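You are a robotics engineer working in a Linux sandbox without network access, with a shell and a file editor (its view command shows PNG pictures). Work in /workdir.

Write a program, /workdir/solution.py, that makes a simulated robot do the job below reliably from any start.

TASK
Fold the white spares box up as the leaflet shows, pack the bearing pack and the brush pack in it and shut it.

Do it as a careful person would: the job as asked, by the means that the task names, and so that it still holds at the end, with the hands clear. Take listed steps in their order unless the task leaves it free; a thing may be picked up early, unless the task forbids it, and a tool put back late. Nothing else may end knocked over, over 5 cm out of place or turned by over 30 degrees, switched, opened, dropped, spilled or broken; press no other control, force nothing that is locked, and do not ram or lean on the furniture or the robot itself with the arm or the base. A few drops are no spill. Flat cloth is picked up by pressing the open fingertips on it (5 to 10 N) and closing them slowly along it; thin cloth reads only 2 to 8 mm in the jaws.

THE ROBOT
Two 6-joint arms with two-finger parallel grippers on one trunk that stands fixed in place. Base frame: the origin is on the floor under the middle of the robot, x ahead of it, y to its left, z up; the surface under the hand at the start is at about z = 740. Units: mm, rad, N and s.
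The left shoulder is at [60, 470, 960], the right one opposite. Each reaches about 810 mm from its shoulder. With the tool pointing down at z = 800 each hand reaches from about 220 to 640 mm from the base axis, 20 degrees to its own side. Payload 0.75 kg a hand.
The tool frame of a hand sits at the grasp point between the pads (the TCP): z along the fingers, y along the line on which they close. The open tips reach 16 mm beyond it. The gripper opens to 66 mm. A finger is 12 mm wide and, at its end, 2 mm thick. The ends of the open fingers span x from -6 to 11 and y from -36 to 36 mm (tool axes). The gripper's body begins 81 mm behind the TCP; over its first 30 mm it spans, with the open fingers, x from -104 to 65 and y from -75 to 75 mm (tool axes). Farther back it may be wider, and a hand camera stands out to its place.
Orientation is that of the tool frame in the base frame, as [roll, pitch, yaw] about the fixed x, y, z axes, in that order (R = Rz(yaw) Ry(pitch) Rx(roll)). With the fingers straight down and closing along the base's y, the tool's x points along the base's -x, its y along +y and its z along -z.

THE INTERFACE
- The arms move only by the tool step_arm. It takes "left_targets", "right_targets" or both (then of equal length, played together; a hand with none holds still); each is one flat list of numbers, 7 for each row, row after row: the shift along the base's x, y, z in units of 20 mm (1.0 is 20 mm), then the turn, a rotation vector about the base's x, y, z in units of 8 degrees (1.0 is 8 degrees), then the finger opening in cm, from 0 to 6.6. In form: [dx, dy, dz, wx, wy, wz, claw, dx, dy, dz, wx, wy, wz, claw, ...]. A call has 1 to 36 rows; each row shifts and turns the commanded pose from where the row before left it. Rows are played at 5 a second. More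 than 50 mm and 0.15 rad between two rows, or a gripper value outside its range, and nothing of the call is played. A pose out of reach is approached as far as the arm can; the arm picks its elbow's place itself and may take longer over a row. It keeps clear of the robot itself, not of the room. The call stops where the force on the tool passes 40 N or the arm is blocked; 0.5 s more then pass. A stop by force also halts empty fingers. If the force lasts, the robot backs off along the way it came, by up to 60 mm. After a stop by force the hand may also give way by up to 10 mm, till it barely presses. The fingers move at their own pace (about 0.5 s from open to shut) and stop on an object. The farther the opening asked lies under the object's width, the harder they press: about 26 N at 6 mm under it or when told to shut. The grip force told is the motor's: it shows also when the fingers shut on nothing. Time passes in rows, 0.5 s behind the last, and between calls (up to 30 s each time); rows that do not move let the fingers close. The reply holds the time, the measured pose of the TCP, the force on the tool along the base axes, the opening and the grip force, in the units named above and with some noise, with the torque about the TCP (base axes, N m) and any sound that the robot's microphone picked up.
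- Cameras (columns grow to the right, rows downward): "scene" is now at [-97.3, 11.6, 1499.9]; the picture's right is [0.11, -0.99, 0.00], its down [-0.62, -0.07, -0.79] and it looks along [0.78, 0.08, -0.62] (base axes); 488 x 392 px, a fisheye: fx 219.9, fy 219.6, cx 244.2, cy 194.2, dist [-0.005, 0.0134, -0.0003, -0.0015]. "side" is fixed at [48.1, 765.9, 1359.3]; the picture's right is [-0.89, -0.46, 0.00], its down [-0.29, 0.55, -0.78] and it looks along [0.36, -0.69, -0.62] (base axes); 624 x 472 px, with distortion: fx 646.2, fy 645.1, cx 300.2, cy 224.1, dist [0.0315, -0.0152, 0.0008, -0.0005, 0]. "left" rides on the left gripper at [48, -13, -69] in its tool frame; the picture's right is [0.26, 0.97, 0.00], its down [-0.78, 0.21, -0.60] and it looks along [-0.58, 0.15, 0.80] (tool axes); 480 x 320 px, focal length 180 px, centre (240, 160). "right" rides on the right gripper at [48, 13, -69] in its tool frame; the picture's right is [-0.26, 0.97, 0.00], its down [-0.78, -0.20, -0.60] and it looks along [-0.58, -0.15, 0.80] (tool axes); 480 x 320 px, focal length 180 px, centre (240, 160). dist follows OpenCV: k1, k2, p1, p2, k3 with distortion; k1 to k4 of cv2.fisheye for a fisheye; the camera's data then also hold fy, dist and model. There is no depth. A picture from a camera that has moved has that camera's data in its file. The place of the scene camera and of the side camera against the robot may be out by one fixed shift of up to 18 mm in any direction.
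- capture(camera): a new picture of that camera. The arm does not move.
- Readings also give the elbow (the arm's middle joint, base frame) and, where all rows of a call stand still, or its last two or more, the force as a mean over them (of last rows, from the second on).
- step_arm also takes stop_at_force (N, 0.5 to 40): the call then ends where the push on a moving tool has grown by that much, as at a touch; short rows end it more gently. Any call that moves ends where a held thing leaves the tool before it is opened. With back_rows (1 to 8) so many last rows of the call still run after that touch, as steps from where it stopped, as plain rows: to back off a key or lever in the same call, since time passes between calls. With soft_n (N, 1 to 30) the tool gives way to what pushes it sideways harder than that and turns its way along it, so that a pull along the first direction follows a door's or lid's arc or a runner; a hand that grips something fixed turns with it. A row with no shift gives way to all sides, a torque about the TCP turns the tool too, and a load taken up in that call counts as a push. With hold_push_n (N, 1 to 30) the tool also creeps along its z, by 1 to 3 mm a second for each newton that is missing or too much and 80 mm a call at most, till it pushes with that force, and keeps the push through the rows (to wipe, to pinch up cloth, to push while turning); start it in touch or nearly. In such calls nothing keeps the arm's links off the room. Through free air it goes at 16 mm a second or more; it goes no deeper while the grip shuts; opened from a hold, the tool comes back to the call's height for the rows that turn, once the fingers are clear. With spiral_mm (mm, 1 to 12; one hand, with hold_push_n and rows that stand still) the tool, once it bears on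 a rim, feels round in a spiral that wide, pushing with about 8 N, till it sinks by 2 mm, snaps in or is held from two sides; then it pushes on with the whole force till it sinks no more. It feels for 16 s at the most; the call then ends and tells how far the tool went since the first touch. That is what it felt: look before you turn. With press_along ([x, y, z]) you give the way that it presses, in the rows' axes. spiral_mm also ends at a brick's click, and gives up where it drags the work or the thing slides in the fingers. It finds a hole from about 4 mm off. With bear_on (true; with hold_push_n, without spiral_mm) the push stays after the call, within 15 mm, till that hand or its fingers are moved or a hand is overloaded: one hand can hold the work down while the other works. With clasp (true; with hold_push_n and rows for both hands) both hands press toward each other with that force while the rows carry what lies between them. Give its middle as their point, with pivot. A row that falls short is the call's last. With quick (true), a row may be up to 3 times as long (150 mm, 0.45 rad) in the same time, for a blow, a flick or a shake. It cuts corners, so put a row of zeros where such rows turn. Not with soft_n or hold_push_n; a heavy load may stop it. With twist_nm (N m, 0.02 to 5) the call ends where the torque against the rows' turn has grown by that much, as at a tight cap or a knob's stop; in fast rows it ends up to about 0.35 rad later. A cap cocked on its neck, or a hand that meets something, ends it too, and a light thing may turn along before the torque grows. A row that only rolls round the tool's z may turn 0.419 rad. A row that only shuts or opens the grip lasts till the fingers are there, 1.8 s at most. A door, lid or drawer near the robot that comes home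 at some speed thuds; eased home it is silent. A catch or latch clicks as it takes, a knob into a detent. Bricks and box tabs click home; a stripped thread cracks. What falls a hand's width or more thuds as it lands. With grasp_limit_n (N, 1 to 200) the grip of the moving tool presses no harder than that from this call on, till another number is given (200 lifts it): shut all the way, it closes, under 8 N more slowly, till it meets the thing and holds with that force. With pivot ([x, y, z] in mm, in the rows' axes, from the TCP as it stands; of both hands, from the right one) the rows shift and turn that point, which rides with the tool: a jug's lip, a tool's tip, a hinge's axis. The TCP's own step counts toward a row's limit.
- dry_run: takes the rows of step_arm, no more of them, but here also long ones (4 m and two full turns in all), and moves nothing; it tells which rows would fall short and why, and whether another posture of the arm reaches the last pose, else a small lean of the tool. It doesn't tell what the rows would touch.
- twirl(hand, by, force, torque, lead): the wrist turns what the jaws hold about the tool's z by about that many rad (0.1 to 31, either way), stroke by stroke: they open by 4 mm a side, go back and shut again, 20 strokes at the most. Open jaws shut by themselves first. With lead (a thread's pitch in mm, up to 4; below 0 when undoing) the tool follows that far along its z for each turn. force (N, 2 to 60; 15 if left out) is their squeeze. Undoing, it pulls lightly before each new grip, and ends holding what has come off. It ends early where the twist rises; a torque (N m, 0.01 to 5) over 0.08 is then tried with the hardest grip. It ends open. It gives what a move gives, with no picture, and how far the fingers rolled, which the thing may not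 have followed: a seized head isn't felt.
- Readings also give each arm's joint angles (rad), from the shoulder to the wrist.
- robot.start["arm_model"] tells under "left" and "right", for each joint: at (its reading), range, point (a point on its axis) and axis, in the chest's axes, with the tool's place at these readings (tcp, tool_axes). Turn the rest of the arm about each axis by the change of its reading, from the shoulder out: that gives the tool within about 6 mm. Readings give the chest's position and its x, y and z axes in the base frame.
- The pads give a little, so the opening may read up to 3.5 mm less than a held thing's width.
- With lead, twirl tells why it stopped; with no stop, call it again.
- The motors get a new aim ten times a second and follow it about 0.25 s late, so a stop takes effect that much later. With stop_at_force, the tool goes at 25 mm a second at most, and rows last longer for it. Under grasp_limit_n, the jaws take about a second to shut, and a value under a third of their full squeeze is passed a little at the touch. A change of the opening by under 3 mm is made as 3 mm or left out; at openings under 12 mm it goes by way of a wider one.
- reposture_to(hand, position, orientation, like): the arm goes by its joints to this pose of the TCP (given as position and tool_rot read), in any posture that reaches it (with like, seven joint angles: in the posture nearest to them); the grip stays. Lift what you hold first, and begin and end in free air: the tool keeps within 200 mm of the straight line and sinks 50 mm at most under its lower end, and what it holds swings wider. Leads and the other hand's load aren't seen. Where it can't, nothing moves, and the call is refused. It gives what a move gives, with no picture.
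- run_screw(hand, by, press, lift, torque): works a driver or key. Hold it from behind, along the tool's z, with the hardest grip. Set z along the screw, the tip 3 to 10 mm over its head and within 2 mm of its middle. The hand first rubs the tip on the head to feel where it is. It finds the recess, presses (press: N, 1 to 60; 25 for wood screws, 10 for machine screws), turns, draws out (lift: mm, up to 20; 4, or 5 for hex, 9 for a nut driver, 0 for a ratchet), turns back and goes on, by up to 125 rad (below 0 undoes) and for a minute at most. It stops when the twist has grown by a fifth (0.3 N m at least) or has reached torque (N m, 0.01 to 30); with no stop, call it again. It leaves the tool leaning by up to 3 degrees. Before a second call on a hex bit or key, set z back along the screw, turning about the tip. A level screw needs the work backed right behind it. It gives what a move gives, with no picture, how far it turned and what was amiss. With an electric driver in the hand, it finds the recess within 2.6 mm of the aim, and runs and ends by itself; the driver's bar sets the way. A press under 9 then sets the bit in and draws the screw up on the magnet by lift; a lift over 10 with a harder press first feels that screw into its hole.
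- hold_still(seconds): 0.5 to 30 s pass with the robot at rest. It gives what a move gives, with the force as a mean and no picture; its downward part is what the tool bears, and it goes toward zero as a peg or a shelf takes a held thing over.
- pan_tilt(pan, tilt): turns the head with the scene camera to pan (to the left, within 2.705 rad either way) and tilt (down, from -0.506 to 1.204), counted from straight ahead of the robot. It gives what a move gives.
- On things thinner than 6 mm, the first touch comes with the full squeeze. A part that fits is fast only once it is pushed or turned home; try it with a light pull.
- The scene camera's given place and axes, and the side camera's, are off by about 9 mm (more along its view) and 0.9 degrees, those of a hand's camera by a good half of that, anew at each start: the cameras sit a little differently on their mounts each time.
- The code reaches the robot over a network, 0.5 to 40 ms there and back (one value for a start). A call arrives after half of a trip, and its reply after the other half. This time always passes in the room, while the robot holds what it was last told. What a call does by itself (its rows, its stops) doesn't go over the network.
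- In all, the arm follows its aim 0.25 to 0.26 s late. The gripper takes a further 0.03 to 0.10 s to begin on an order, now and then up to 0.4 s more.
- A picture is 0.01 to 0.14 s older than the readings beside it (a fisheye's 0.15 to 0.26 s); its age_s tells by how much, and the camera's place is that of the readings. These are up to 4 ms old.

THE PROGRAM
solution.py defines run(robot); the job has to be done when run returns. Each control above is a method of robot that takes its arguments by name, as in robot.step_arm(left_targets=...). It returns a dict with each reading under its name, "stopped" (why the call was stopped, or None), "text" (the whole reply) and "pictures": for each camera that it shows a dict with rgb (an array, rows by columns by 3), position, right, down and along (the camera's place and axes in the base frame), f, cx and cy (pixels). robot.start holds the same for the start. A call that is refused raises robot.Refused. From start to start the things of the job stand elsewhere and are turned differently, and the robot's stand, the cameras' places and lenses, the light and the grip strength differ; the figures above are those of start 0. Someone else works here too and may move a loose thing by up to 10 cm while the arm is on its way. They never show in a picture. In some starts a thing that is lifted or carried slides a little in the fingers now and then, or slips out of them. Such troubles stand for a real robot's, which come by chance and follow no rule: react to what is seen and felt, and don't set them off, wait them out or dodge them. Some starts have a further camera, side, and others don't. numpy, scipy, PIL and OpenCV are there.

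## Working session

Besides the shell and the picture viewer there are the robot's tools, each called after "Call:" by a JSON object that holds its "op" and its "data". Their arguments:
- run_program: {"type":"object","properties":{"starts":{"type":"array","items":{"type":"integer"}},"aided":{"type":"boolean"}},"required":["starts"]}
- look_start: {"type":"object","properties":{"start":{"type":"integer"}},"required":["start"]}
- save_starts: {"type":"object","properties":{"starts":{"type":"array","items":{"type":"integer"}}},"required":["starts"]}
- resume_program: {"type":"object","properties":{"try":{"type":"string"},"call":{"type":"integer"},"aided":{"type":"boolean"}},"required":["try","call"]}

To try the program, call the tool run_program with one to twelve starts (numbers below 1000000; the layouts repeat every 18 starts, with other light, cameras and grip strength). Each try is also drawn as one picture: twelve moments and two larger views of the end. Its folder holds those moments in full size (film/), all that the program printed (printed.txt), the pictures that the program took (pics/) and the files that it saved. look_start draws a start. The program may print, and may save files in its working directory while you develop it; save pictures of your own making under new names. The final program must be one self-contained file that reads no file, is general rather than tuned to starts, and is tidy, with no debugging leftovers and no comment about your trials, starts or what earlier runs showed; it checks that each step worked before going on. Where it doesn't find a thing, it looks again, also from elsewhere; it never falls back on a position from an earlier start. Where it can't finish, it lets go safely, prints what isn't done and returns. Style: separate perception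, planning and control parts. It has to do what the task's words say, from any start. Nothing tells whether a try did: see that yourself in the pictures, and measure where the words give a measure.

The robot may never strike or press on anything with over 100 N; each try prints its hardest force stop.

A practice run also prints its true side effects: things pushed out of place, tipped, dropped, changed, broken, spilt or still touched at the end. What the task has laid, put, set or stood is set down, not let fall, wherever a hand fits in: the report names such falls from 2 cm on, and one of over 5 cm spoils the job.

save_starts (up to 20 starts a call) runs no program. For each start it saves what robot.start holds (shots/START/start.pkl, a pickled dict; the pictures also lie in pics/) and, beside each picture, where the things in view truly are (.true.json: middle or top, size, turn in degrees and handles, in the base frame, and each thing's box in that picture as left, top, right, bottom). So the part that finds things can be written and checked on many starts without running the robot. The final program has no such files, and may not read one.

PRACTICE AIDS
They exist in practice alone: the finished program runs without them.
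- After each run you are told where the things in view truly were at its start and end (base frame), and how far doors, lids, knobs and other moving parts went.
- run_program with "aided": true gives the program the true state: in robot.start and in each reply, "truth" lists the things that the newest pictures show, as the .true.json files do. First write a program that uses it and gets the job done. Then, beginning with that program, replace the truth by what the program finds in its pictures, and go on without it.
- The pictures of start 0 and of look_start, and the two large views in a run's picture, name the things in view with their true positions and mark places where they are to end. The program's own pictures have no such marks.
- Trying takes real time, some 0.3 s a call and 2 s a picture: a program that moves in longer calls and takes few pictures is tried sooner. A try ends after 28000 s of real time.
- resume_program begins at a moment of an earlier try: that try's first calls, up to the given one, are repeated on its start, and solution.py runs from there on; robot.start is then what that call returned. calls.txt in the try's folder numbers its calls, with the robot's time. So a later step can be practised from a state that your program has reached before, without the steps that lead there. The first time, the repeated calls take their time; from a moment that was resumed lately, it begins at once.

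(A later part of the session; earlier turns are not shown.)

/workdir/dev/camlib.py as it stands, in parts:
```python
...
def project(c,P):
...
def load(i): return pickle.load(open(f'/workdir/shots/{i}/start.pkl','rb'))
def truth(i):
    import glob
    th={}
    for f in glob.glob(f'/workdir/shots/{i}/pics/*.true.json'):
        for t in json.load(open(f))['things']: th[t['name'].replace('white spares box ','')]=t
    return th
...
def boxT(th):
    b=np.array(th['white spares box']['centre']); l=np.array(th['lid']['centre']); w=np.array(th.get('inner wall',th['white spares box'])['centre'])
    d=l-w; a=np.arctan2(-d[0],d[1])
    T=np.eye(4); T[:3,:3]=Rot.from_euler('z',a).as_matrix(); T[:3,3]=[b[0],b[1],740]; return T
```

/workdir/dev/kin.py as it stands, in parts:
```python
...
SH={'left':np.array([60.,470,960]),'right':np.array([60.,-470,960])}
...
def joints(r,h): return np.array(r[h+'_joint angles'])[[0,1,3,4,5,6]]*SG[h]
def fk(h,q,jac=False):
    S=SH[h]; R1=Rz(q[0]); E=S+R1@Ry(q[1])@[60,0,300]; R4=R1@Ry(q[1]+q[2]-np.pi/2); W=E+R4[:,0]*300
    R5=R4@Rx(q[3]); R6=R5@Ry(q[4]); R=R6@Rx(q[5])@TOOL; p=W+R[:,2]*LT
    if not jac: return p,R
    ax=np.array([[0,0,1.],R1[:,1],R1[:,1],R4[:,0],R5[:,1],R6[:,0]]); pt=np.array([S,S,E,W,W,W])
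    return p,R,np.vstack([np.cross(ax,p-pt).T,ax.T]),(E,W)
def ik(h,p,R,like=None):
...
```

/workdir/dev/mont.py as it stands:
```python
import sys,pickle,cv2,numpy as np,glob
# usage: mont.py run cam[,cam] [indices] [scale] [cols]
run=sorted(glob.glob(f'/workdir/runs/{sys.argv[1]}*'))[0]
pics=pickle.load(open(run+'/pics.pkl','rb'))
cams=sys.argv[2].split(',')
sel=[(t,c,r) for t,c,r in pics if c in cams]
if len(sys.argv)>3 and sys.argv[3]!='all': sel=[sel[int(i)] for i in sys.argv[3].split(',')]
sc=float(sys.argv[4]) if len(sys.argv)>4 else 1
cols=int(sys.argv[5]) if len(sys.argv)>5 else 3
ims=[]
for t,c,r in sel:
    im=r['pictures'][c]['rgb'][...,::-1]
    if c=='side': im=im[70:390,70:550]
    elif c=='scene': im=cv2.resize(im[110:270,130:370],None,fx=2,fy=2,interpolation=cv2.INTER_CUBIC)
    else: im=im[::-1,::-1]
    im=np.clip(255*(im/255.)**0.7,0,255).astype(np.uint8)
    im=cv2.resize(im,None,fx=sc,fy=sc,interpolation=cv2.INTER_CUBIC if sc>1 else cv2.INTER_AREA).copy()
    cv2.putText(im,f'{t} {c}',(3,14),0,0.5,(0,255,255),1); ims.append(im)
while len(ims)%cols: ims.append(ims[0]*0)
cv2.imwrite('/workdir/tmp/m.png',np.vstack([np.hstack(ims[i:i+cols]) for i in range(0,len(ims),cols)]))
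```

Call:
{"op": "run_program", "data": {"starts": [8,3], "aided": true}}

```text
start 8: the program ran to its end; ended at 176 s after 160 calls; force stops 0; side effects: none; picture: runs/006_start8/film.png
truly, at the start (base frame, mm): white spares box middle [402.0, 132.0, 741.0], turned -1.0 degrees; bearing pack middle [306.0, -244.0, 748.0], turned -44.0 degrees; white spares box inside top [402.0, 133.0, 743.0], turned -1.0 degrees; brush pack middle [502.0, -156.0, 748.0], turned 35.0 degrees; white spares box left front ear middle [290.0, 27.0, 741.0], turned to -0.0 degrees (shut 90.0, open 0.0); white spares box left side middle [293.0, 134.0, 741.0], turned to -0.0 degrees (shut 90.0, open 0.0); white spares box front wall middle [399.0, 23.0, 741.0], turned to -0.0 degrees (shut 90.0, open 0.0); white spares box wall top middle [399.0, -8.0, 741.0], turned to -0.0 degrees (shut 90.0, open 0.0); white spares box inner wall middle [398.0, -39.0, 741.0], turned to -0.0 degrees (shut 90.0, open 0.0); white spares box left back ear middle [296.0, 242.0, 741.0], turned to 0.0 degrees (shut 90.0, open 0.0); white spares box back wall middle [405.0, 241.0, 741.0], turned to -0.0 degrees (shut 90.0, open 0.0); white spares box right front ear middle [508.0, 22.0, 741.0], turned to -0.0 degrees (shut 90.0, open 0.0); white spares box right side middle [511.0, 129.0, 741.0], turned to -0.0 degrees (shut 90.0, open 0.0); white spares box left lid wing middle [309.0, 351.0, 741.0], turned to 0.0 degrees (shut 90.0, open 0.0); white spares box right back ear middle [514.0, 237.0, 741.0], turned to 0.0 degrees (shut 90.0, open 0.0); white spares box lid middle [407.0, 345.0, 741.0], turned to 0.0 degrees (shut 90.0, open 0.0)
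truly, at the end (base frame, mm): white spares box middle [402.0, 132.0, 741.0], turned -1.0 degrees; bearing pack middle [306.0, -244.0, 748.0], turned -44.0 degrees; white spares box inside top [402.0, 133.0, 743.0], turned -1.0 degrees; brush pack middle [502.0, -156.0, 748.0], turned 35.0 degrees; white spares box left lid wing middle [309.0, 351.0, 741.0], turned to 0.0 degrees (shut 90.0, open 0.0); white spares box lid flap middle [410.0, 444.0, 741.0], turned to 0.0 degrees (shut 90.0, open 0.0); white spares box lid middle [407.0, 345.0, 741.0], turned to 0.0 degrees (shut 90.0, open 0.0); white spares box left back ear middle [296.0, 242.0, 741.0], turned to 0.0 degrees (shut 90.0, open 0.0); white spares box back wall middle [405.0, 241.0, 741.0], turned to -0.0 degrees (shut 90.0, open 0.0); white spares box right lid wing middle [506.0, 346.0, 741.0], turned to 0.0 degrees (shut 90.0, open 0.0); white spares box left side middle [293.0, 134.0, 741.0], turned to -0.0 degrees (shut 90.0, open 0.0); white spares box right back ear middle [514.0, 237.0, 741.0], turned to 0.0 degrees (shut 90.0, open 0.0); white spares box right side middle [511.0, 129.0, 741.0], turned to -0.0 degrees (shut 90.0, open 0.0)
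truly, parts that move: white spares box left front ear turns from 90 (shut) to 0 (open) degrees: -0 at the start, -0 to -0 on the way, -0 at the end; white spares box left side turns from 90 (shut) to 0 (open) degrees: -0 at the start, -0 to -0 on the way, -0 at the end; white spares box front wall turns from 90 (shut) to 0 (open) degrees: -0 at the start, -0 to -0 on the way, -0 at the end; white spares box wall top turns from 90 (shut) to 0 (open) degrees: -0 at the start, -0 to -0 on the way, -0 at the end; white spares box inner wall turns from 90 (shut) to 0 (open) degrees: -0 at the start, -0 to -0 on the way, -0 at the end; white spares box left back ear turns from 90 (shut) to 0 (open) degrees: 0 at the start, 0 to 0 on the way, 0 at the end; white spares box back wall turns from 90 (shut) to 0 (open) degrees: -0 at the start, -0 to -0 on the way, -0 at the end; white spares box right front ear turns from 90 (shut) to 0 (open) degrees: -0 at the start, -0 to -0 on the way, -0 at the end

start 3: the program ran to its end; ended at 168 s after 160 calls; force stops 0; side effects: none; picture: runs/006_start3/film.png
truly, at the start (base frame, mm): white spares box middle [428.0, 100.0, 741.0], turned -8.0 degrees; bearing pack middle [387.0, -228.0, 748.0], turned 28.0 degrees; white spares box inside top [428.0, 102.0, 743.0], turned -8.0 degrees; brush pack middle [562.0, -166.0, 748.0], turned -1.0 degrees; white spares box inner wall middle [405.0, -69.0, 741.0], turned to -0.0 degrees (shut 90.0, open 0.0); white spares box wall top middle [409.0, -39.0, 741.0], turned to -0.0 degrees (shut 90.0, open 0.0); white spares box front wall middle [413.0, -8.0, 741.0], turned to -0.0 degrees (shut 90.0, open 0.0); white spares box left side middle [320.0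, 115.0, 741.0], turned to -0.0 degrees (shut 90.0, open 0.0); white spares box left front ear middle [305.0, 9.0, 741.0], turned to -0.0 degrees (shut 90.0, open 0.0); white spares box right front ear middle [521.0, -21.0, 741.0], turned to -0.0 degrees (shut 90.0, open 0.0); white spares box left back ear middle [334.0, 222.0, 741.0], turned to 0.0 degrees (shut 90.0, open 0.0); white spares box back wall middle [443.0, 209.0, 741.0], turned to -0.0 degrees (shut 90.0, open 0.0); white spares box left lid wing middle [360.0, 328.0, 741.0], turned to 0.0 degrees (shut 90.0, open 0.0); white spares box right side middle [536.0, 85.0, 741.0], turned to -0.0 degrees (shut 90.0, open 0.0); white spares box lid middle [457.0, 312.0, 741.0], turned to 0.0 degrees (shut 90.0, open 0.0); white spares box right back ear middle [550.0, 192.0, 741.0], turned to 0.0 degrees (shut 90.0, open 0.0)
truly, at the end (base frame, mm): white spares box middle [428.0, 100.0, 741.0], turned -8.0 degrees; bearing pack middle [387.0, -228.0, 748.0], turned 28.0 degrees; white spares box inside top [428.0, 102.0, 743.0], turned -8.0 degrees; brush pack middle [562.0, -166.0, 748.0], turned -1.0 degrees; white spares box left lid wing middle [360.0, 328.0, 741.0], turned to 0.0 degrees (shut 90.0, open 0.0); white spares box lid flap middle [470.0, 410.0, 741.0], turned to 0.0 degrees (shut 90.0, open 0.0); white spares box left back ear middle [334.0, 222.0, 741.0], turned to 0.0 degrees (shut 90.0, open 0.0); white spares box lid middle [457.0, 312.0, 741.0], turned to 0.0 degrees (shut 90.0, open 0.0); white spares box back wall middle [443.0, 209.0, 741.0], turned to -0.0 degrees (shut 90.0, open 0.0); white spares box right lid wing middle [555.0, 301.0, 741.0], turned to 0.0 degrees (shut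 90.0, open 0.0); white spares box left side middle [320.0, 115.0, 741.0], turned to -0.0 degrees (shut 90.0, open 0.0); white spares box right back ear middle [550.0, 192.0, 741.0], turned to 0.0 degrees (shut 90.0, open 0.0); white spares box inner wall middle [405.0, -69.0, 741.0], turned to -0.0 degrees (shut 90.0, open 0.0)
truly, parts that move: white spares box inner wall turns from 90 (shut) to 0 (open) degrees: -0 at the start, -0 to -0 on the way, -0 at the end; white spares box wall top turns from 90 (shut) to 0 (open) degrees: -0 at the start, -0 to -0 on the way, -0 at the end; white spares box front wall turns from 90 (shut) to 0 (open) degrees: -0 at the start, -0 to -0 on the way, -0 at the end; white spares box left side turns from 90 (shut) to 0 (open) degrees: -0 at the start, -0 to -0 on the way, -0 at the end; white spares box left front ear turns from 90 (shut) to 0 (open) degrees: -0 at the start, -0 to -0 on the way, -0 at the end; white spares box right front ear turns from 90 (shut) to 0 (open) degrees: -0 at the start, -0 to -0 on the way, -0 at the end; white spares box left back ear turns from 90 (shut) to 0 (open) degrees: 0 at the start, 0 to 0 on the way, 0 at the end; white spares box back wall turns from 90 (shut) to 0 (open) degrees: -0 at the start, -0 to -0 on the way, -0 at the end
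```

```bash
cd /workdir; tail -1 runs/006_start8/log.txt; grep -c "reach" runs/006*/log.txt; cat > dev/plot.py <<'EOF'
import numpy as np, cv2
def scatter(panels,cols=3,w=420,h=260,path='/workdir/tmp/m.png'):
    ims=[]
    COL=[(200,0,0),(0,0,220),(0,150,0),(0,140,220),(150,0,150),(0,0,0)]
    for title,series in panels:
        im=np.full((h,w,3),255,np.uint8)
        X=np.concatenate([np.ravel(s[0]) for s in series]); Y=np.concatenate([np.ravel(s[1]) for s in series])
        x0,x1,y0,y1=X.min(),X.max()+1e-9,Y.min(),Y.max()+1e-9
        f=lambda x,y:(int(10+(x-x0)/(x1-x0)*(w-20)),int(h-10-(y-y0)/(y1-y0)*(h-35)))
        cv2.line(im,f(x0,0),f(x1,0),(180,180,180)); cv2.line(im,f(0,y0),f(0,y1),(180,180,180))
        for s,c in zip(series,COL):
            for x,y in zip(np.ravel(s[0]),np.ravel(s[1])): cv2.circle(im,f(x,y),2,c,-1)
        cv2.putText(im,f'{title} x[{x0:.3g},{x1:.3g}] y[{y0:.3g},{y1:.3g}]',(3,14),0,0.45,(0,0,0)); cv2.rectangle(im,(0,0),(w-1,h-1),(0,0,0)); ims.append(im)
    while len(ims)%cols: ims.append(ims[0]*0)
    cv2.imwrite(path,np.vstack([np.hstack(ims[i:i+cols]) for i in range(0,len(ims),cols)]))
EOF
cat > tmp/id.py <<'EOF'
import sys; sys.path.insert(0,'dev')
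from kin import *; import pickle; from plot import *
np.set_printoptions(suppress=True,precision=4,linewidth=200)
S={}
for run in ['006_start8','006_start3']:
  data=pickle.load(open(f'runs/{run}/data.pkl','rb'))
  for h in SH:
    E=[];T=[];D=[];prev=None;Q=[]
    for hh,p,R,r in data:
        if hh!=h: continue
        qm=joints(r,h); q=ik(h,r[h+'_position'],Rot.from_euler('xyz',r[h+'_tool_rot']).as_matrix(),qm); qc=ik(h,p,R,qm)
        J=fk(h,q,True)[2]; tau=J.T@np.r_[np.array(r[h+'_force'])/1000,r[h+'_wrist_torque']]
        if prev is not None and qc is not None and 'reach' not in r['text']: E.append(qc-q);T.append(tau);D.append(qc-prev);Q.append(q)
        prev=qc
    S[run,h]=list(map(np.array,(E,T,D,Q)))
scatter([(f'j{j} err vs dcmd',[(np.clip(v[2][:,j],-.15,.15),v[0][:,j]) for v in S.values()]) for j in range(6)]+[(f'j{j} tau vs err',[(v[0][:,j],v[1][:,j]) for v in S.values()]) for j in range(6)],h=220)
for k,v in S.items():
    print(k,[np.polyfit(v[0][:,j],v[1][:,j],1).round(2) for j in range(6)])
EOF
python3 tmp/id.py
```

```text
real time 174.10075616836548
runs/006_start3/log.txt:0
runs/006_start8/log.txt:0
('006_start8', 'left') [array([-14.66,  -0.06]), array([-8.93,  0.28]), array([-32.61,  -0.31]), array([0.3, 0. ]), array([6.95, 0.13]), array([0.38, 0.  ])]
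('006_start8', 'right') [array([-11.61,  -0.11]), array([10.47,  0.61]), array([-42.22,  -0.52]), array([ 0.19, -0.  ]), array([23.76,  0.04]), array([0.04, 0.  ])]
('006_start3', 'left') [array([-0.96,  0.01]), array([-2.33,  0.28]), array([-31.5 ,   0.15]), array([-1.09,  0.03]), array([-0.91, -0.06]), array([ 0.17, -0.  ])]
('006_start3', 'right') [array([20.81, -0.14]), array([7.49, 0.52]), array([-30.3 ,   0.31]), array([1.77, 0.03]), array([7.15, 0.38]), array([-0.19, -0.  ])]
```

View /workdir/tmp/m.png

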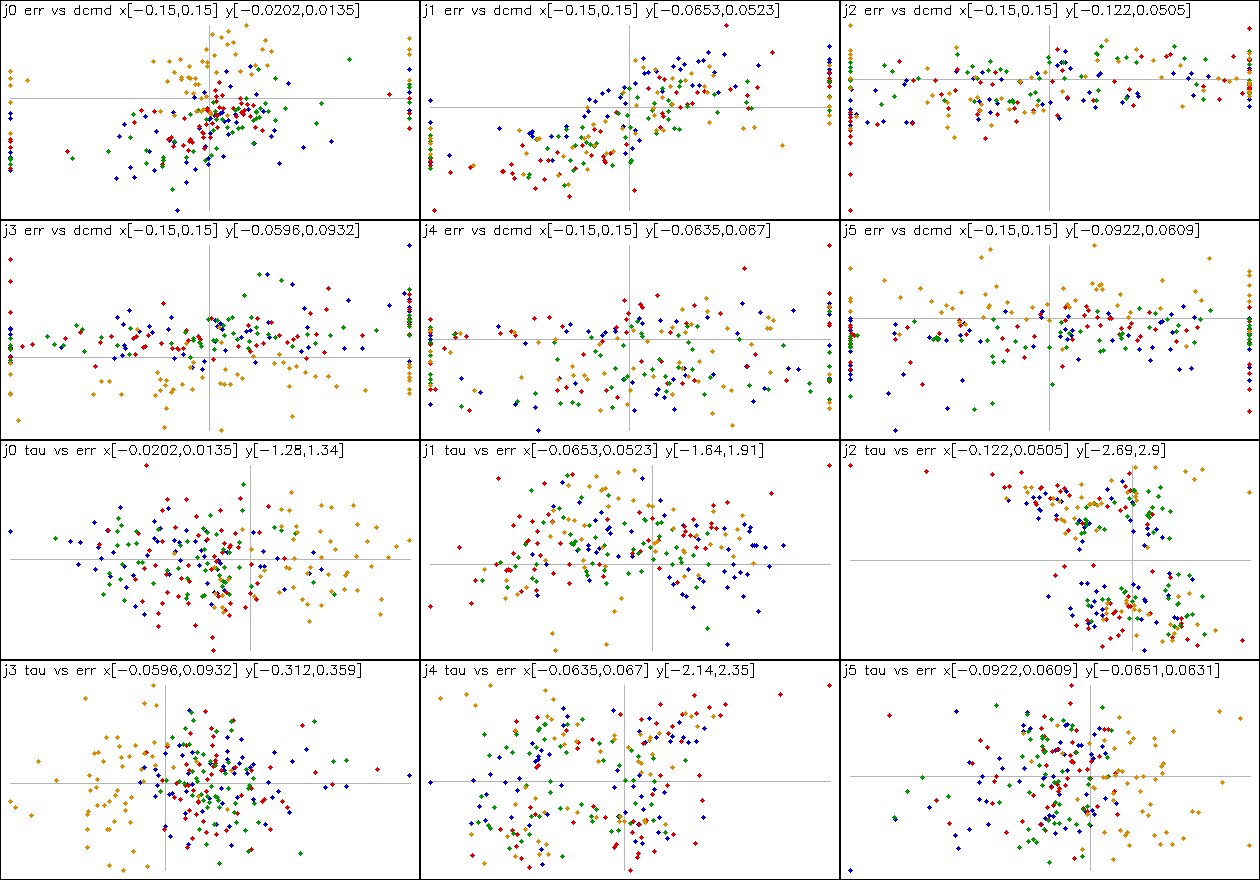

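```bash
cd /workdir; cat > tmp/id2.py <<'EOF'
import sys; sys.path.insert(0,'dev')
from kin import *; import pickle; from plot import *
np.set_printoptions(suppress=True,precision=1,linewidth=200,formatter={'float':lambda x:f'{x:6.1f}'})
run='006_start8'
data=pickle.load(open(f'runs/{run}/data.pkl','rb'))
prev=None
for h,p,R,r in data[:26]:
    qm=joints(r,h); Rm=Rot.from_euler('xyz',r[h+'_tool_rot']).as_matrix(); q=ik(h,r[h+'_position'],Rm,qm); qc=ik(h,p,R,qm)
    J=fk(h,q,True)[2]; tau=J.T@np.r_[np.array(r[h+'_force'])/1000,r[h+'_wrist_torque']]
    if prev is not None: print(np.clip((qc-prev)*1000,-999,999),(qc-q)*1000,tau,np.array(r[h+'_position'])-p)
    prev=qc
EOF
python3 tmp/id2.py
```

```text
[  -3.6   -4.2   11.6    3.9  -68.9   21.0] [  -8.6   12.3   25.8   30.9  -63.5  -33.9] [   0.1   -0.8   -0.6    0.0   -0.0    0.0] [  -1.2    0.8    9.6]
[ -70.4   46.7  -70.1  103.9   25.6 -222.3] [ -14.4   13.9    6.8   47.3  -40.8  -50.5] [  -0.1   -0.3    0.8   -0.1    0.6   -0.1] [  -2.6    3.8    5.7]
[ -60.0   -7.2    8.9  134.4   21.4  -65.9] [ -12.5    6.2   15.9   43.1  -35.1  -51.6] [   0.0   -0.4   -0.4   -0.0   -0.2   -0.0] [  -0.1    1.8    4.8]
[  90.8  208.4 -337.5   71.1 -194.7 -999.0] [  -7.8   28.2  -32.6   40.6    6.7  -42.7] [   0.3   -0.2    1.4   -0.1    1.0   -0.0] [  -5.4    5.6    3.5]
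[ -26.6  -16.4   29.7  154.4  -10.5 -153.0] [  -8.0   10.7  -12.1   41.6    5.6  -46.4] [   0.3   -0.1   -0.8    0.1   -0.4    0.0] [  -2.0    2.8    0.4]
[  40.4    4.4   54.5  -28.6  -98.5   75.3] [  -2.2   15.1  -22.1   33.3    9.6  -35.0] [   0.1   -0.3   -0.7    0.1   -0.2    0.0] [  -5.0    2.2    0.4]
[   3.5  -97.5   58.4  -60.1    9.5  106.0] [  -3.0  -13.2  -16.3   39.3   11.3  -41.5] [  -0.5    0.7   -1.2    0.0   -0.9   -0.0] [  -5.2    2.2  -12.9]
[-163.9  427.8 -888.4 -467.7  849.2  999.0] [ -10.6   21.4  -28.6   23.3   -3.7  -12.4] [  -0.1    0.7    2.1    0.1    1.7    0.0] [  -1.8    5.6    3.3]
[ -10.5 -191.0  271.8  -42.8 -126.1    7.6] [ -12.8  -35.1   10.0   21.3  -27.2  -15.1] [   0.2    0.2   -1.8   -0.0   -1.6   -0.0] [   0.0    5.3  -17.3]
[  45.9   78.9 -131.1  -31.3   87.4   47.2] [  -6.8   12.9  -10.8   23.6  -18.6  -17.9] [  -0.2    0.8    2.2    0.1    1.6   -0.0] [  -3.8    3.8    3.8]
[  14.0  -16.9   15.6    7.7   -4.8   15.9] [  -6.4   -6.1   10.1   28.1  -28.1  -13.6] [   0.3    0.6    1.0    0.1    0.5   -0.0] [  -3.4    1.3   -0.5]
[ 340.3 -502.2  999.0  620.2 -794.9 -999.0] [   1.2    4.3  -15.8   32.2    0.4  -39.1] [  -0.1    0.2   -1.6    0.1   -0.7   -0.0] [  -6.7    0.7   -4.1]
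[   9.3   -3.4   -6.0  155.4   35.0 -109.6] [  -2.5    2.5  -23.1   38.1   12.9  -46.4] [  -0.3    1.2    0.3   -0.1   -0.2   -0.0] [  -7.9    1.3   -7.3]
[  20.2   20.0    0.4  -69.7  -78.0   97.5] [  -4.3   22.5  -21.5   33.5   -2.4  -42.5] [  -0.1    0.3    0.6   -0.1    0.3   -0.0] [  -6.4    3.7    1.9]
[   8.0  -30.9  -39.7 -177.1   80.6   90.7] [  -2.7   -2.7  -22.7   19.1    4.9  -25.6] [  -0.5    1.6    1.2   -0.1    0.1    0.0] [  -7.2    3.2   -9.0]
[  70.2  239.8 -155.4 -999.0   62.8  999.0] [  -8.9   24.3  -19.8    9.9  -24.4  -13.6] [  -0.8   -0.2    1.1    0.1    0.7    0.0] [  -6.0    3.4    5.9]
[ -24.0  -74.0  118.5  -19.7  -70.6   16.7] [ -20.2  -16.7    2.5    2.7  -47.4   -9.6] [   0.4    0.9   -0.8   -0.0   -0.6    0.0] [  -4.3    5.3   -7.7]
[  10.2   96.6  -53.0   23.6   32.8   13.3] [ -10.4   26.7  -20.7   17.1  -28.1  -17.4] [  -0.4   -0.6    1.0    0.1    0.6   -0.0] [  -6.0    3.0    7.2]
[  51.8   37.9  -45.1 -111.7  155.2   91.7] [ -11.8   23.9  -18.5    8.8  -29.1  -11.4] [  -0.2    0.0    1.1    0.3    0.5    0.0] [  -5.3    3.4    7.4]
[-286.8  172.9 -594.4  630.0  213.3 -999.0] [  -9.8   28.6  -45.9   28.9   23.3  -27.5] [  -0.2    0.6    1.7    0.2    1.0   -0.0] [  -2.5    5.5    3.3]
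[ -45.5   32.9 -108.0   27.1   97.6  -77.5] [  -9.6   26.1  -40.6   21.6   19.1  -18.2] [  -0.7   -0.1    1.3   -0.1    1.1   -0.0] [  -1.4    5.3    3.2]
[ -30.6   13.9  107.5  -64.3 -169.8   11.9] [  -7.6   22.3  -15.4   10.3   -3.4   -8.8] [   0.4   -1.5   -0.9   -0.0   -0.1    0.0] [   0.4    3.6    8.0]
[   0.2  -73.0  156.6 -171.8 -127.0  151.8] [  -6.3  -18.8  -25.7   24.1    4.4  -25.8] [   0.1    0.4   -1.7   -0.2   -1.0    0.0] [  -5.0    6.8  -18.0]
[ -17.5 -135.2  194.0  776.1    3.2  999.0] [ -11.5  -30.9   19.4   48.3  -49.8  -40.1] [   0.1   -0.0   -1.7    0.1   -1.0   -0.0] [  -4.1    6.1  -13.8]
[  28.6    2.1  -57.4  -45.5  101.2   76.6] [  -1.9  -26.4    0.4   26.2  -34.4  -24.2] [   0.1    1.6    0.9    0.0    0.1    0.0] [  -8.3    5.2  -15.7]
```

```bash
cd /workdir; cat > tmp/id3.py <<'EOF'
import sys; sys.path.insert(0,'dev')
from kin import *; import pickle; from plot import *
from scipy.optimize import least_squares
from scipy.spatial.transform import Slerp
np.set_printoptions(suppress=True,precision=1,linewidth=200)
pan=[[] for _ in range(6)]
for run in ['006_start8','006_start3']:
  data=pickle.load(open(f'runs/{run}/data.pkl','rb')); s0=pickle.load(open(f'shots/{run[-1]}/start.pkl','rb'))
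  for h in SH:
    D=[d for d in data if d[0]==h]
    Q=[];Vd=[];G=[]
    for i,(hh,p,R,r) in enumerate(D):
        qm=joints(r,h); Rm=Rot.from_euler('xyz',r[h+'_tool_rot']).as_matrix(); q=ik(h,r[h+'_position'],Rm,qm); Q.append(q)
        _,Rt,J,(E,W)=fk(h,q,True)
        ax=J[3:].T; pt=[SH[h],SH[h],E,W,W,W]
        ms=[(0.8,(SH[h]+E)/2,1),(0.7,(E+W)/2,2),(0.2,W,3),(0.85,W+Rt[:,2]*95-Rt[:,0]*12,5)]
        G.append([sum(m*9.81*np.cross(c-pt[j],[0,0,-1])@ax[j]/1000 for m,c,k in ms if k>=j) for j in range(6)])
    Q=np.array(Q);G=np.array(G)
    def model(x,ret=False):
        dR=Rot.from_rotvec(x[3:6]/1000).as_matrix(); out=[]; q=Q[0].copy(); res=[]
        for i in range(1,len(D)):
            _,p0,R0,_=D[i-1]; _,p1,R1,_=D[i]; w=Rot.from_matrix(R1@R0.T).as_rotvec(); q=Q[i-1].copy()
            for t in (0.7,0.85,1.0):
                qc=ik(h,p0+(p1-p0)*t+x[:3],Rot.from_rotvec(w*t).as_matrix()@R0@dR,Q[i])
                if qc is None: qc=Q[i]
                c=qc+(x[12:18]*G[i])/1000
                q=np.clip(q,c-np.abs(x[6:12])/1000,c+np.abs(x[6:12])/1000)
            res.append((q-Q[i])*1000); out.append(np.r_[(c-Q[i])*1000,(Q[i]-Q[i-1])*1000])
        return np.array(out) if ret else np.r_[np.ravel(res),x[12:18]*0.01]
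    f=least_squares(model,np.r_[np.zeros(6),np.full(6,8.),np.zeros(6)],loss='soft_l1',f_scale=3,diff_step=None,max_nfev=25)
    R0=Rot.from_euler('xyz',s0[h+'_tool_rot']).as_matrix()
    print(run,h,'dp',f.x[:3],'dR',f.x[3:6],'expect',Rot.from_matrix(R0.T@np.diag([-1.,1,-1])).as_rotvec()*1000,'band',f.x[6:12],'grav',f.x[12:],'rms',f.fun[:-6].reshape(-1,6).std(0))
    o=model(f.x,True)
    for j in range(6): pan[j].append((np.clip(o[:,6+j],-150,150),o[:,j]))
scatter([(f'j{j}',pan[j]) for j in range(6)])
EOF
python3 tmp/id3.py
```

```text
006_start8 left dp [-2.5  2.1 12. ] dR [ 20.4 -10.2   0.2] expect [10.6 -5.   0.4] band [ 4.  22.7  9.6  4.7  5.4  3.9] grav [  0.    3.8  -0.3   3.9   1.2 -74.8] rms [2.3 3.5 5.3 4.1 4.  5.8]
006_start8 right dp [-2.1 -2.   8.3] dR [ 13.3 -11.5  -4.6] expect [ 24.6 -24.   -1.9] band [ 3.1 23.4 10.8  3.8  4.8  4.9] grav [ 0.   4.2 -1.1 12.8  5.9  7.3] rms [1.7 3.6 7.  4.8 4.7 4.7]
006_start3 left dp [ 2.5 -1.8  4.9] dR [18.3 -7.2 -0.9] expect [ 8.6 -6.   0.6] band [ 3.3 19.9  8.1  3.   4.2  4.3] grav [-0.   1.2  4.8 22.5  0.1 43.3] rms [1.5 4.  5.4 4.  4.5 5.9]
006_start3 right dp [-0.2 -0.   7.6] dR [-14.9 -14.1  -1.6] expect [ -5.6 -11.   -0.6] band [ 2.7 20.5  9.2  3.5  4.   3.2] grav [ 0.   2.4  2.3  9.   7.9 45.9] rms [1.8 3.5 5.7 4.6 4.5 5. ]
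```

View /workdir/tmp/m.png

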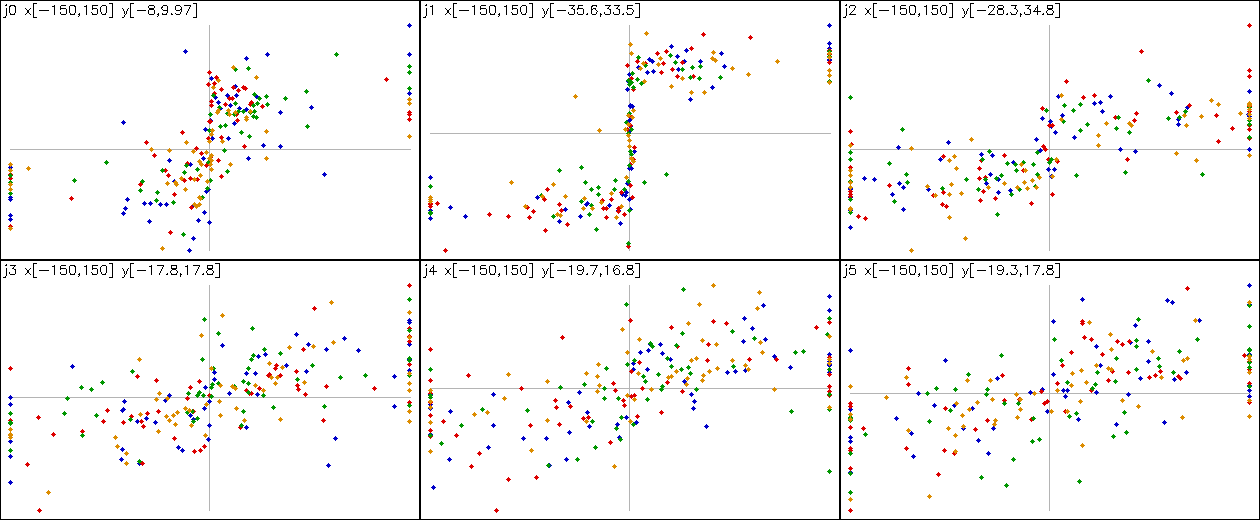

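```bash
cd /workdir; cat > tmp/flat.py <<'EOF'
import sys; sys.path.insert(0,'dev')
from camlib import *; from kin import *
from scipy.ndimage import map_coordinates
from scipy.optimize import least_squares
np.set_printoptions(suppress=True,precision=1,linewidth=200)
half=[(0,-198),(27,-198),(29,-201.5),(60,-201.5),(62,-198),(76.5,-198),(79.5,-139),(85,-139),(125.5,-139),(135.5,-119),(135.5,-79.5),(137.5,-79.5),(137.5,79.5),(135.5,79.5),(135.5,119),(125.5,139),(85,139),(78,139),(78,143),(90,149),(100,158),(112,175),(124.5,196),(124.5,266),(78,285),(78,292),(73,292),(61.5,338),(0,338)]
import os
if os.path.exists('tmp/half.npy'): half=np.load('tmp/half.npy')
def outline(half):
    half=np.array(half,float); return np.vstack([half,half[::-1][1:-1]*[-1,1]])
def samples(poly,step=5):
    P=[];N=[];I=[]
    for i,(a,b) in enumerate(zip(poly,np.roll(poly,-1,0))):
        L=np.linalg.norm(b-a)
        if L<7: continue
        n=int(L/step); t=(np.arange(n)+.5)/n; t=t[(t*L>2)&((1-t)*L>2)]; d=(b-a)/L
        P+=list(a+t[:,None]*(b-a)); N+=[[d[1],-d[0]]]*len(t); I+=[(i,x) for x in t]
    return np.array(P),np.array(N),np.array(I)
def campose(c): return np.array([c['right'],c['down'],c['along']],float).T,np.array(c['position'],float)
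def moved(c,x):
    R,p=campose(c); R=Rot.from_rotvec(x[3:]/200).as_matrix()@R
    return dict(c,right=R[:,0],down=R[:,1],along=R[:,2],position=p+x[:3])
def fit(c,T,half=half,ranges=(30,20,12,6,3,3)):
    P,N,I=samples(outline(half)); W=np.c_[P,np.full(len(P),2.9)]@T[:3,:3].T+T[:3,3]; Wn=W+np.c_[N,np.zeros(len(N))]@T[:3,:3].T
    im=cv2.GaussianBlur(c['rgb'].astype(np.float32),(0,0),0.7); B=im[...,2]; Rr=im[...,0]; white=np.percentile(B,97)
    x=np.zeros(6)
    for rg in ranges:
        cc=moved(c,x); a=project(cc,W); b=project(cc,Wn); t=project(cc,W+np.c_[-N[:,1],N[:,0],np.zeros(len(N))]@T[:3,:3].T)-a
        n=np.c_[t[:,1],-t[:,0]]; n/=np.linalg.norm(n,axis=1)[:,None]; n*=np.sign(((b-a)*n).sum(1))[:,None]
        ok=np.isfinite(a).all(1)&np.isfinite(n).all(1); a=np.nan_to_num(a,nan=-99); n=np.nan_to_num(n)
        s=np.arange(-rg-5,rg+5.01,0.5); xy=a[:,None]+s[None,:,None]*n[:,None]
        g=lambda I_:map_coordinates(I_,[xy[...,1],xy[...,0]],order=1,cval=np.nan)
        pb=g(B); pr=g(Rr)
        d=pb[:,9:-11]-pb[:,11:-9]; out=slice(20,None); ins=slice(2,-18)
        good=(pr[:,out]>1.3*pb[:,out])&(pr[:,out]>45)&(pr[:,ins]<1.25*pb[:,ins])&(pb[:,ins]>0.5*white)
        d=np.where(good,np.nan_to_num(d),0); k=d.argmax(1); r=np.arange(len(k)); m=d[r,k]; kk=np.clip(k,1,d.shape[1]-2)
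        sub=np.clip(0.5*(d[r,kk-1]-d[r,kk+1])/(d[r,kk-1]-2*d[r,kk]+d[r,kk+1]-1e-6),-1,1)
        off=s[10:-10][k]+sub*.5; ok&=m>8
        if ok.sum()<20: return None
        tgt=(a+off[:,None]*n)[ok]
        f=least_squares(lambda y:np.r_[np.nan_to_num(((project(moved(c,y),W[ok])-tgt)*n[ok]).sum(1)),y*0.02],x,loss='cauchy',f_scale=max(0.5,rg/6)); x=f.x
    res=f.fun[:-6]
    cov=np.linalg.inv(f.jac.T@f.jac)
    return dict(x=x,c=moved(c,x),res=res,I=I[ok],tgt=tgt,n=n[ok],sd=np.sqrt(np.diag(cov)))
if __name__=='__main__':
    out=[]
    for run in ['006_start8','006_start3']:
        T=boxT(truth(int(run[-1])))
        for tag,h,r in pickle.load(open(f'runs/{run}/pics.pkl','rb'))[1:]:
            f=fit(r['pictures'][h],T)
            if f is None: continue
            out.append((run,h,r,f,T))
    pickle.dump(out,open('tmp/fits.pkl','wb'))
    for run,h,r,f,T in out[::3]:
        print(run,h,len(f['res']),f'{np.median(abs(f["res"])):.2f}',f['x'][:3],np.degrees(f['x'][3:]/200),f['sd'])
EOF
python3 tmp/flat.py
```

```text
006_start8 left 132 0.09 [-1.3  7.8  4.5] [ 1.6 -1.4 -0.6] [1.5 1.4 0.7 0.6 1.  0.4]
006_start8 left 80 0.10 [-6.5  4.6  1.6] [ 1.9 -2.1  0.9] [5.  2.9 1.5 2.1 3.6 1.9]
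006_start8 left 119 0.11 [-12.1   2.8  -1.7] [ 1.9 -0.  -0.9] [3.  2.5 2.5 1.9 1.1 1.6]
006_start8 left 92 0.11 [-0.2  6.4  3.6] [ 1.3 -1.2 -0.7] [3.1 2.3 2.2 2.  1.4 1.7]
006_start8 left 117 0.09 [-9.9 -7.6  0.9] [ 2.2 -0.9 -0.8] [1.3 0.9 0.7 0.4 1.1 0.4]
006_start8 left 102 0.07 [-2.4  7.5  2.4] [ 1.2 -1.1 -0.8] [2.7 5.6 1.4 2.2 1.5 1.6]
006_start8 left 105 0.13 [-6.  -8.7  2.6] [ 2.6 -1.1 -0.2] [1.6 1.2 1.3 0.8 1.1 0.6]
006_start3 left 139 0.10 [2.  3.1 5.9] [-2.5  1.5  3.6] [0.7 0.8 0.5 0.5 0.5 0.3]
006_start3 left 140 0.13 [-2.1 11.4 -2.9] [-2.6  1.9  3.6] [1.2 0.5 1.  0.6 0.7 0.5]
006_start3 left 77 0.07 [4.  7.1 1.6] [-2.5  3.   2.8] [3.5 1.1 2.4 1.8 2.6 1.7]
006_start3 left 79 0.06 [ 1.8 10.  -1.6] [-3.   2.5  2.6] [3.6 5.2 2.2 3.  1.9 2.9]
006_start3 left 78 0.07 [ 2.2  8.7 -1.7] [-2.4  3.   2.4] [3.1 1.  1.6 0.8 2.6 1.2]
006_start3 left 118 0.11 [7.3 5.3 4.7] [-2.   1.4  4.1] [0.9 1.8 0.8 0.9 0.8 0.7]
006_start3 left 123 0.12 [ 0.1  8.7 -1. ] [-3.1  2.   3.3] [2.1 2.  0.6 0.8 1.3 0.5]
006_start3 right 143 0.10 [-6.5 14.4  8.1] [-0.6 -4.6  3.3] [1.2 0.4 0.5 0.3 0.9 0.4]
006_start3 right 142 0.12 [-6.2 17.6  3.5] [ 0.4 -4.2  3. ] [1.3 0.7 1.2 0.5 0.9 0.4]
006_start3 right 70 0.08 [-2.2  2.2  6.7] [-1.2 -3.7  3.2] [5.3 3.  5.9 2.7 6.9 1.9]
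006_start3 right 149 1.02 [   0.  -150.5    5.8] [7.6 3.  2.1] [2.7 2.6 1.5 0.8 2.2 0.7]
006_start3 right 143 0.15 [-2.4 11.2  2.1] [-1.3 -4.7  2.1] [0.5 0.2 0.3 0.2 0.5 0.3]
006_start3 right 151 0.15 [-0.9  9.3  1.3] [ 0.1 -4.9  3.6] [1.3 0.7 0.7 0.4 1.1 0.4]
006_start3 right 133 0.13 [-4.5 15.1  4.1] [-0.2 -4.6  2.8] [1.6 0.4 0.6 0.4 0.8 0.6]
```

```bash
cd /workdir; cat > tmp/flat2.py <<'EOF'
import sys; sys.path.insert(0,'dev'); sys.path.insert(0,'tmp')
from flat import *
out=pickle.load(open('tmp/fits.pkl','rb'))
print({(o[0],o[1]):sum(1 for p in out if p[:2]==o[:2]) for o in out})
out=[o for o in out if np.median(abs(o[3]['res']))<0.3 and o[3]['sd'][:3].max()<4 and abs(o[3]['x']).max()<30]
def grav(h,q):
    _,Rt,J,(E,W)=fk(h,q,True); ax=J[3:].T; pt=[SH[h],SH[h],E,W,W,W]
    ms=[(0.8,(SH[h]+E)/2,1),(0.7,(E+W)/2,2),(0.2,W,3),(0.85,W+Rt[:,2]*95-Rt[:,0]*12,5)]
    return np.array([sum(m*9.81*np.cross(c-pt[j],[0,0,-1])@ax[j]/1000 for m,c,k in ms if k>=j) for j in range(6)])
for key in sorted({o[:2] for o in out}):
    O=[o for o in out if o[:2]==key]; h=key[1]; D=[]
    for run,h,r,f,T in O:
        Rm=Rot.from_euler('xyz',r[h+'_tool_rot']).as_matrix(); q=ik(h,r[h+'_position'],Rm,joints(r,h))
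        Rc,pc=campose(r['pictures'][h]); Rt,pt=campose(f['c'])
        D.append((q,grav(h,q),Rm.T@Rc,Rm.T@(pc-r[h+'_position']),Rt,pt,f['sd']))
    print(key,len(O),'cam in tool',np.mean([d[3] for d in D],0),np.std([d[3] for d in D],0))
    for mode in ['joint','joint+mount','joint+mount+grav','all']:
        def res(x,raw=False):
            o=[]
            for q,g,Rc,pc,Rt,pt,sd in D:
                p,R=fk(h,q+x[:6]/1000+x[12:18]*g/1000); p=p+x[18:21]
                e=np.r_[p+R@(pc+x[6:9])-pt,Rot.from_matrix(R@Rot.from_rotvec(x[9:12]/1000).as_matrix()@Rc@Rt.T).as_rotvec()*200]
                o.append(e if raw else e/(sd*0.3+0.3))
            w=np.r_[np.full(6,1/50),np.full(3,1/5 if 'mount' in mode or mode=='all' else 99),np.full(3,1/10 if mode!='joint' else 99),np.full(6,1/20 if 'grav' in mode or mode=='all' else 99),np.full(3,1/5 if mode=='all' else 99)]
            return np.array(o) if raw else np.r_[np.ravel(o),x*w]
        f=least_squares(res,np.zeros(21),loss='soft_l1')
        print('  ',mode,'rms',res(f.x,True).std(0),'q',f.x[:6],'m',f.x[6:12],'g',f.x[12:18],f.x[18:])
EOF
python3 tmp/flat2.py
```

```text
{('006_start8', 'left'): 21, ('006_start3', 'left'): 21, ('006_start3', 'right'): 21}Traceback (most recent call last):
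  File "/workdir/tmp/flat2.py", line 13, in <module>
    Rm=Rot.from_euler('xyz',r[h+'_tool_rot']).as_matrix(); q=ik(h,r[h+'_position'],Rm,joints(r,h))
                            ~^^^^^^^^^^^^^^^
KeyError: 'left_tool_rot'
```

```bash
cd /workdir; python3 -c "
import pickle
p=pickle.load(open('runs/006_start8/pics.pkl','rb')); print(len(p)); print(list(p[3][2]), p[3][2]['text'], p[-1][2]['pictures']['right']['position'])
d=pickle.load(open('runs/006_start8/data.pkl','rb')); print(d[-1][1],d[-1][3]['right_position'])
"; python3 dev/mont.py 006_start8 right 0,3,6 0.8
```

```text
43
['stopped', 'text', 'taken', 'truth', 'pictures'] taken [425.  -51.5 878.4]
[450.51991616 -36.79354932 858.59912518] [446.5, -43.1, 834.8]
```

View /workdir/tmp/m.png

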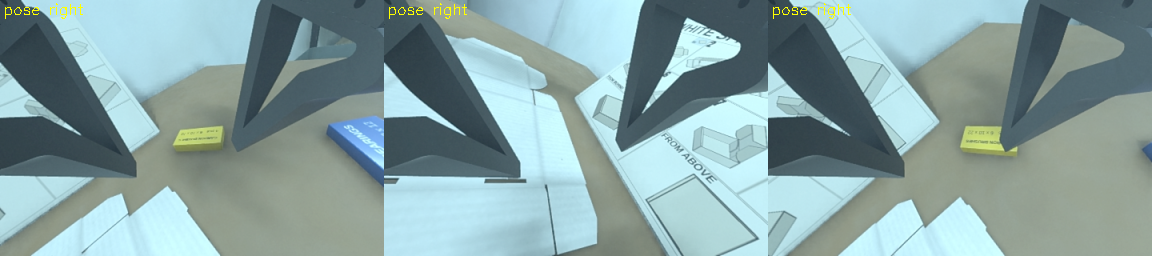

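```bash
cd /workdir; python3 - <<'EOF'
s=open('tmp/flat.py').read()
s=s.replace("B=im[...,2]; Rr=","lum=im.sum(2); wb=np.median(im[lum>np.percentile(lum,95)],0); im=im/wb*180; B=im[...,2]; Rr=")
s=s.replace("pr[:,out]>1.3*pb","pr[:,out]>1.25*pb").replace("pr[:,ins]<1.25*","pr[:,ins]<1.2*")
open('tmp/flat.py','w').write(s)
s=open('tmp/flat2.py').read()
s=s.replace("""        Rm=Rot.from_euler('xyz',r[h+'_tool_rot']).as_matrix(); q=ik(h,r[h+'_position'],Rm,joints(r,h))
        Rc,pc=campose(r['pictures'][h]); Rt,pt=campose(f['c'])
        D.append((q,grav(h,q),Rm.T@Rc,Rm.T@(pc-r[h+'_position']),Rt,pt,f['sd']))""","""        Rc,pc=campose(r['pictures'][h]); Rt,pt=campose(f['c']); MR,Mp=MOUNT[h]; Rm=Rc@MR.T; q=ik(h,pc-Rm@Mp,Rm)
        D.append((q,grav(h,q),MR,Mp,Rt,pt,f['sd']))""")
s=s.replace("def grav","""MOUNT={}
for h in SH:
    a=[];b=[]
    for i in range(18):
        s=load(i); Rm=Rot.from_euler('xyz',s[h+'_tool_rot']).as_matrix(); Rc,pc=campose(s['pictures'][h]); a.append(Rm.T@Rc); b.append(Rm.T@(pc-s[h+'_position']))
    MOUNT[h]=(Rot.from_matrix(a).mean().as_matrix(),np.mean(b,0)); print(h,MOUNT[h][0].T.round(4).tolist(),np.std(a,0).max(),MOUNT[h][1].round(2).tolist(),np.std(b,0),{load(i)['pictures'][h]['f'] for i in range(18)})
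def grav""")
open('tmp/flat2.py','w').write(s)
EOF
python3 tmp/flat.py >/dev/null; python3 tmp/flat2.py
```

```text
{('006_start8', 'left'): 21, ('006_start8', 'right'): 21, ('006_start3', 'left'): 21, ('006_start3', 'right'): 21}
left [[0.2559, 0.9667, 0.0001], [-0.7759, 0.2055, -0.5965], [-0.5767, 0.1526, 0.8026]] 0.0011080451128887535 [47.91, -12.55, -70.25] [0.5 0.6 0.2] {179.7}
right [[-0.2559, 0.9667, -0.0002], [-0.7757, -0.2054, -0.5968], [-0.5769, -0.1526, 0.8024]] 0.0012267324027458821 [47.74, 12.78, -68.84] [0.7 0.7 0.2] {179.7}
('006_start3', 'left') 17 cam in tool [ 47.9 -12.6 -70.3] [0. 0. 0.]
   joint rms [1.7 1.  0.6 0.6 1.  0.8] q [ 29.2 -16.8  23.4 -66.8 -10.5   4.6] m [ 0.  0.  0. -0. -0. -0.] g [ 0.  0.  0.  0.  0. -0.] [-0.  0. -0.]
   joint+mount rms [0.9 0.4 0.6 0.5 0.7 0.7] q [ 28.1 -10.5  12.8 -64.5  -3.    1.4] m [ 2.2  0.5  0.1 -0.6 -6.6 -0.1] g [ 0.  0.  0.  0.  0. -0.] [-0.  0. -0.]
   joint+mount+grav rms [0.8 0.4 0.6 0.5 0.8 0.6] q [ 28.1 -11.   14.6 -64.7  -3.8   1.3] m [ 2.3  0.5 -0.2 -0.6 -6.6 -0.1] g [  0.    0.1  -0.5   0.8   2.6 -42.9] [ 0.  0. -0.]
   all rms [0.6 0.3 0.5 0.4 0.4 0.5] q [ 20.1 -20.8  25.1 -60.9   0.3  -8.8] m [ 2.1 -0.  -0.8  1.7 -7.3 -0.4] g [  0.    1.   -4.4  -4.1   7.8 -10.8] [ 2.1  3.1 -3.1]
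('006_start3', 'right') 15 cam in tool [ 47.7  12.8 -68.8] [0. 0. 0.]
   joint rms [2.3 3.2 1.2 0.8 1.4 0.6] q [ 36.1  -3.4  -1.5 -71.2 -45.4   6.3] m [-0. -0. -0. -0.  0.  0.] g [-0.  0.  0. -0.  0. -0.] [-0.  0.  0.]
   joint+mount rms [0.8 1.  0.7 0.9 1.1 0.5] q [ 32.8  -4.8  17.1 -73.6 -59.4   2.6] m [-5.9 -2.6 -3.1 -2.1 -2.9  0.3] g [ 0.  0.  0.  0. -0. -0.] [-0.  0.  0.]
   joint+mount+grav rms [0.8 1.  0.6 1.1 0.9 0.4] q [ 32.8 -22.2  26.  -71.2 -57.3   3.1] m [-5.9 -2.9 -2.2 -0.5 -3.8  0.4] g [-0.   1.6 -1.7 15.1 -1.2 -3.7] [-0.  0.  0.]
   all rms [0.8 0.8 0.6 0.2 0.5 0.3] q [ 12.2  14.4 -27.8 -70.8 -51.4 -16.4] m [-5.6 -3.6 -2.5 -4.2 -5.3 -0.3] g [-0.  -0.3  5.6  7.3 -1.1 -1.3] [-12.    3.9   2.7]
('006_start8', 'left') 15 cam in tool [ 47.9 -12.6 -70.3] [0. 0. 0.]
   joint rms [3.4 5.9 1.8 0.8 1.2 0.8] q [-18.8 -19.5  22.8  54.4   1.6 -39.4] m [ 0. -0. -0. -0. -0.  0.] g [ 0.  0.  0. -0.  0. -0.] [ 0. -0.  0.]
   joint+mount rms [1.7 1.2 0.6 0.6 1.  0.8] q [-14.8   7.1  -6.4  51.1   5.8 -32.5] m [ 8.1 -3.6 -4.9 -5.5 -2.9 -0.7] g [ 0. -0. -0. -0.  0. -0.] [ 0. -0.  0.]
   joint+mount+grav rms [1.7 1.1 0.5 0.7 1.  0.7] q [-15.    7.5   7.8  51.    4.7 -32.5] m [ 8.2 -3.4 -4.7 -5.9 -2.7 -0.7] g [-0.  -0.  -4.  -6.  15.  -4.3] [ 0. -0.  0.]
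   all rms [1.3 1.  0.6 0.6 0.9 0.7] q [ -7.4  -3.6  15.   50.2   2.  -24.8] m [ 8.4 -3.1 -4.2 -4.6 -3.3 -0.6] g [  0.    0.3  -2.5  -2.5   5.6 -10.4] [-0.2 -4.6  0.3]
('006_start8', 'right') 14 cam in tool [ 47.7  12.8 -68.8] [0. 0. 0.]
   joint rms [1.9 3.  1.5 0.5 0.9 0.3] q [ -4.6 -18.8  27.    6.2 -38.8 -29.7] m [-0. -0. -0.  0. -0.  0.] g [-0.  0.  0.  0.  0. -0.] [-0.  0.  0.]
   joint+mount rms [0.9 1.1 1.4 0.6 0.9 0.3] q [ -0.2 -17.8  32.    8.8 -40.8 -26.8] m [-3.1 -2.8 -2.   2.3 -2.5 -0.6] g [-0.  0.  0.  0.  0. -0.] [-0. -0. -0.]
   joint+mount+grav rms [1.  1.1 1.  0.4 1.1 0.3] q [  1.9 -37.3   1.4   6.8 -43.3 -23.8] m [-2.8 -3.9 -2.3  2.5 -3.  -0.4] g [ -0.    2.    7.6  -3.6   3.7 -32.6] [-0. -0. -0.]
   all rms [1.  0.5 1.  0.4 0.8 0.2] q [ -5.8 -15.9  14.4   8.7 -37.2 -31.6] m [-3.4 -4.7 -2.2  2.6 -2.1 -0.6] g [ 0.   1.9 -1.7 -1.2  1.7 -0.5] [-7.  -0.7  3.5]
```

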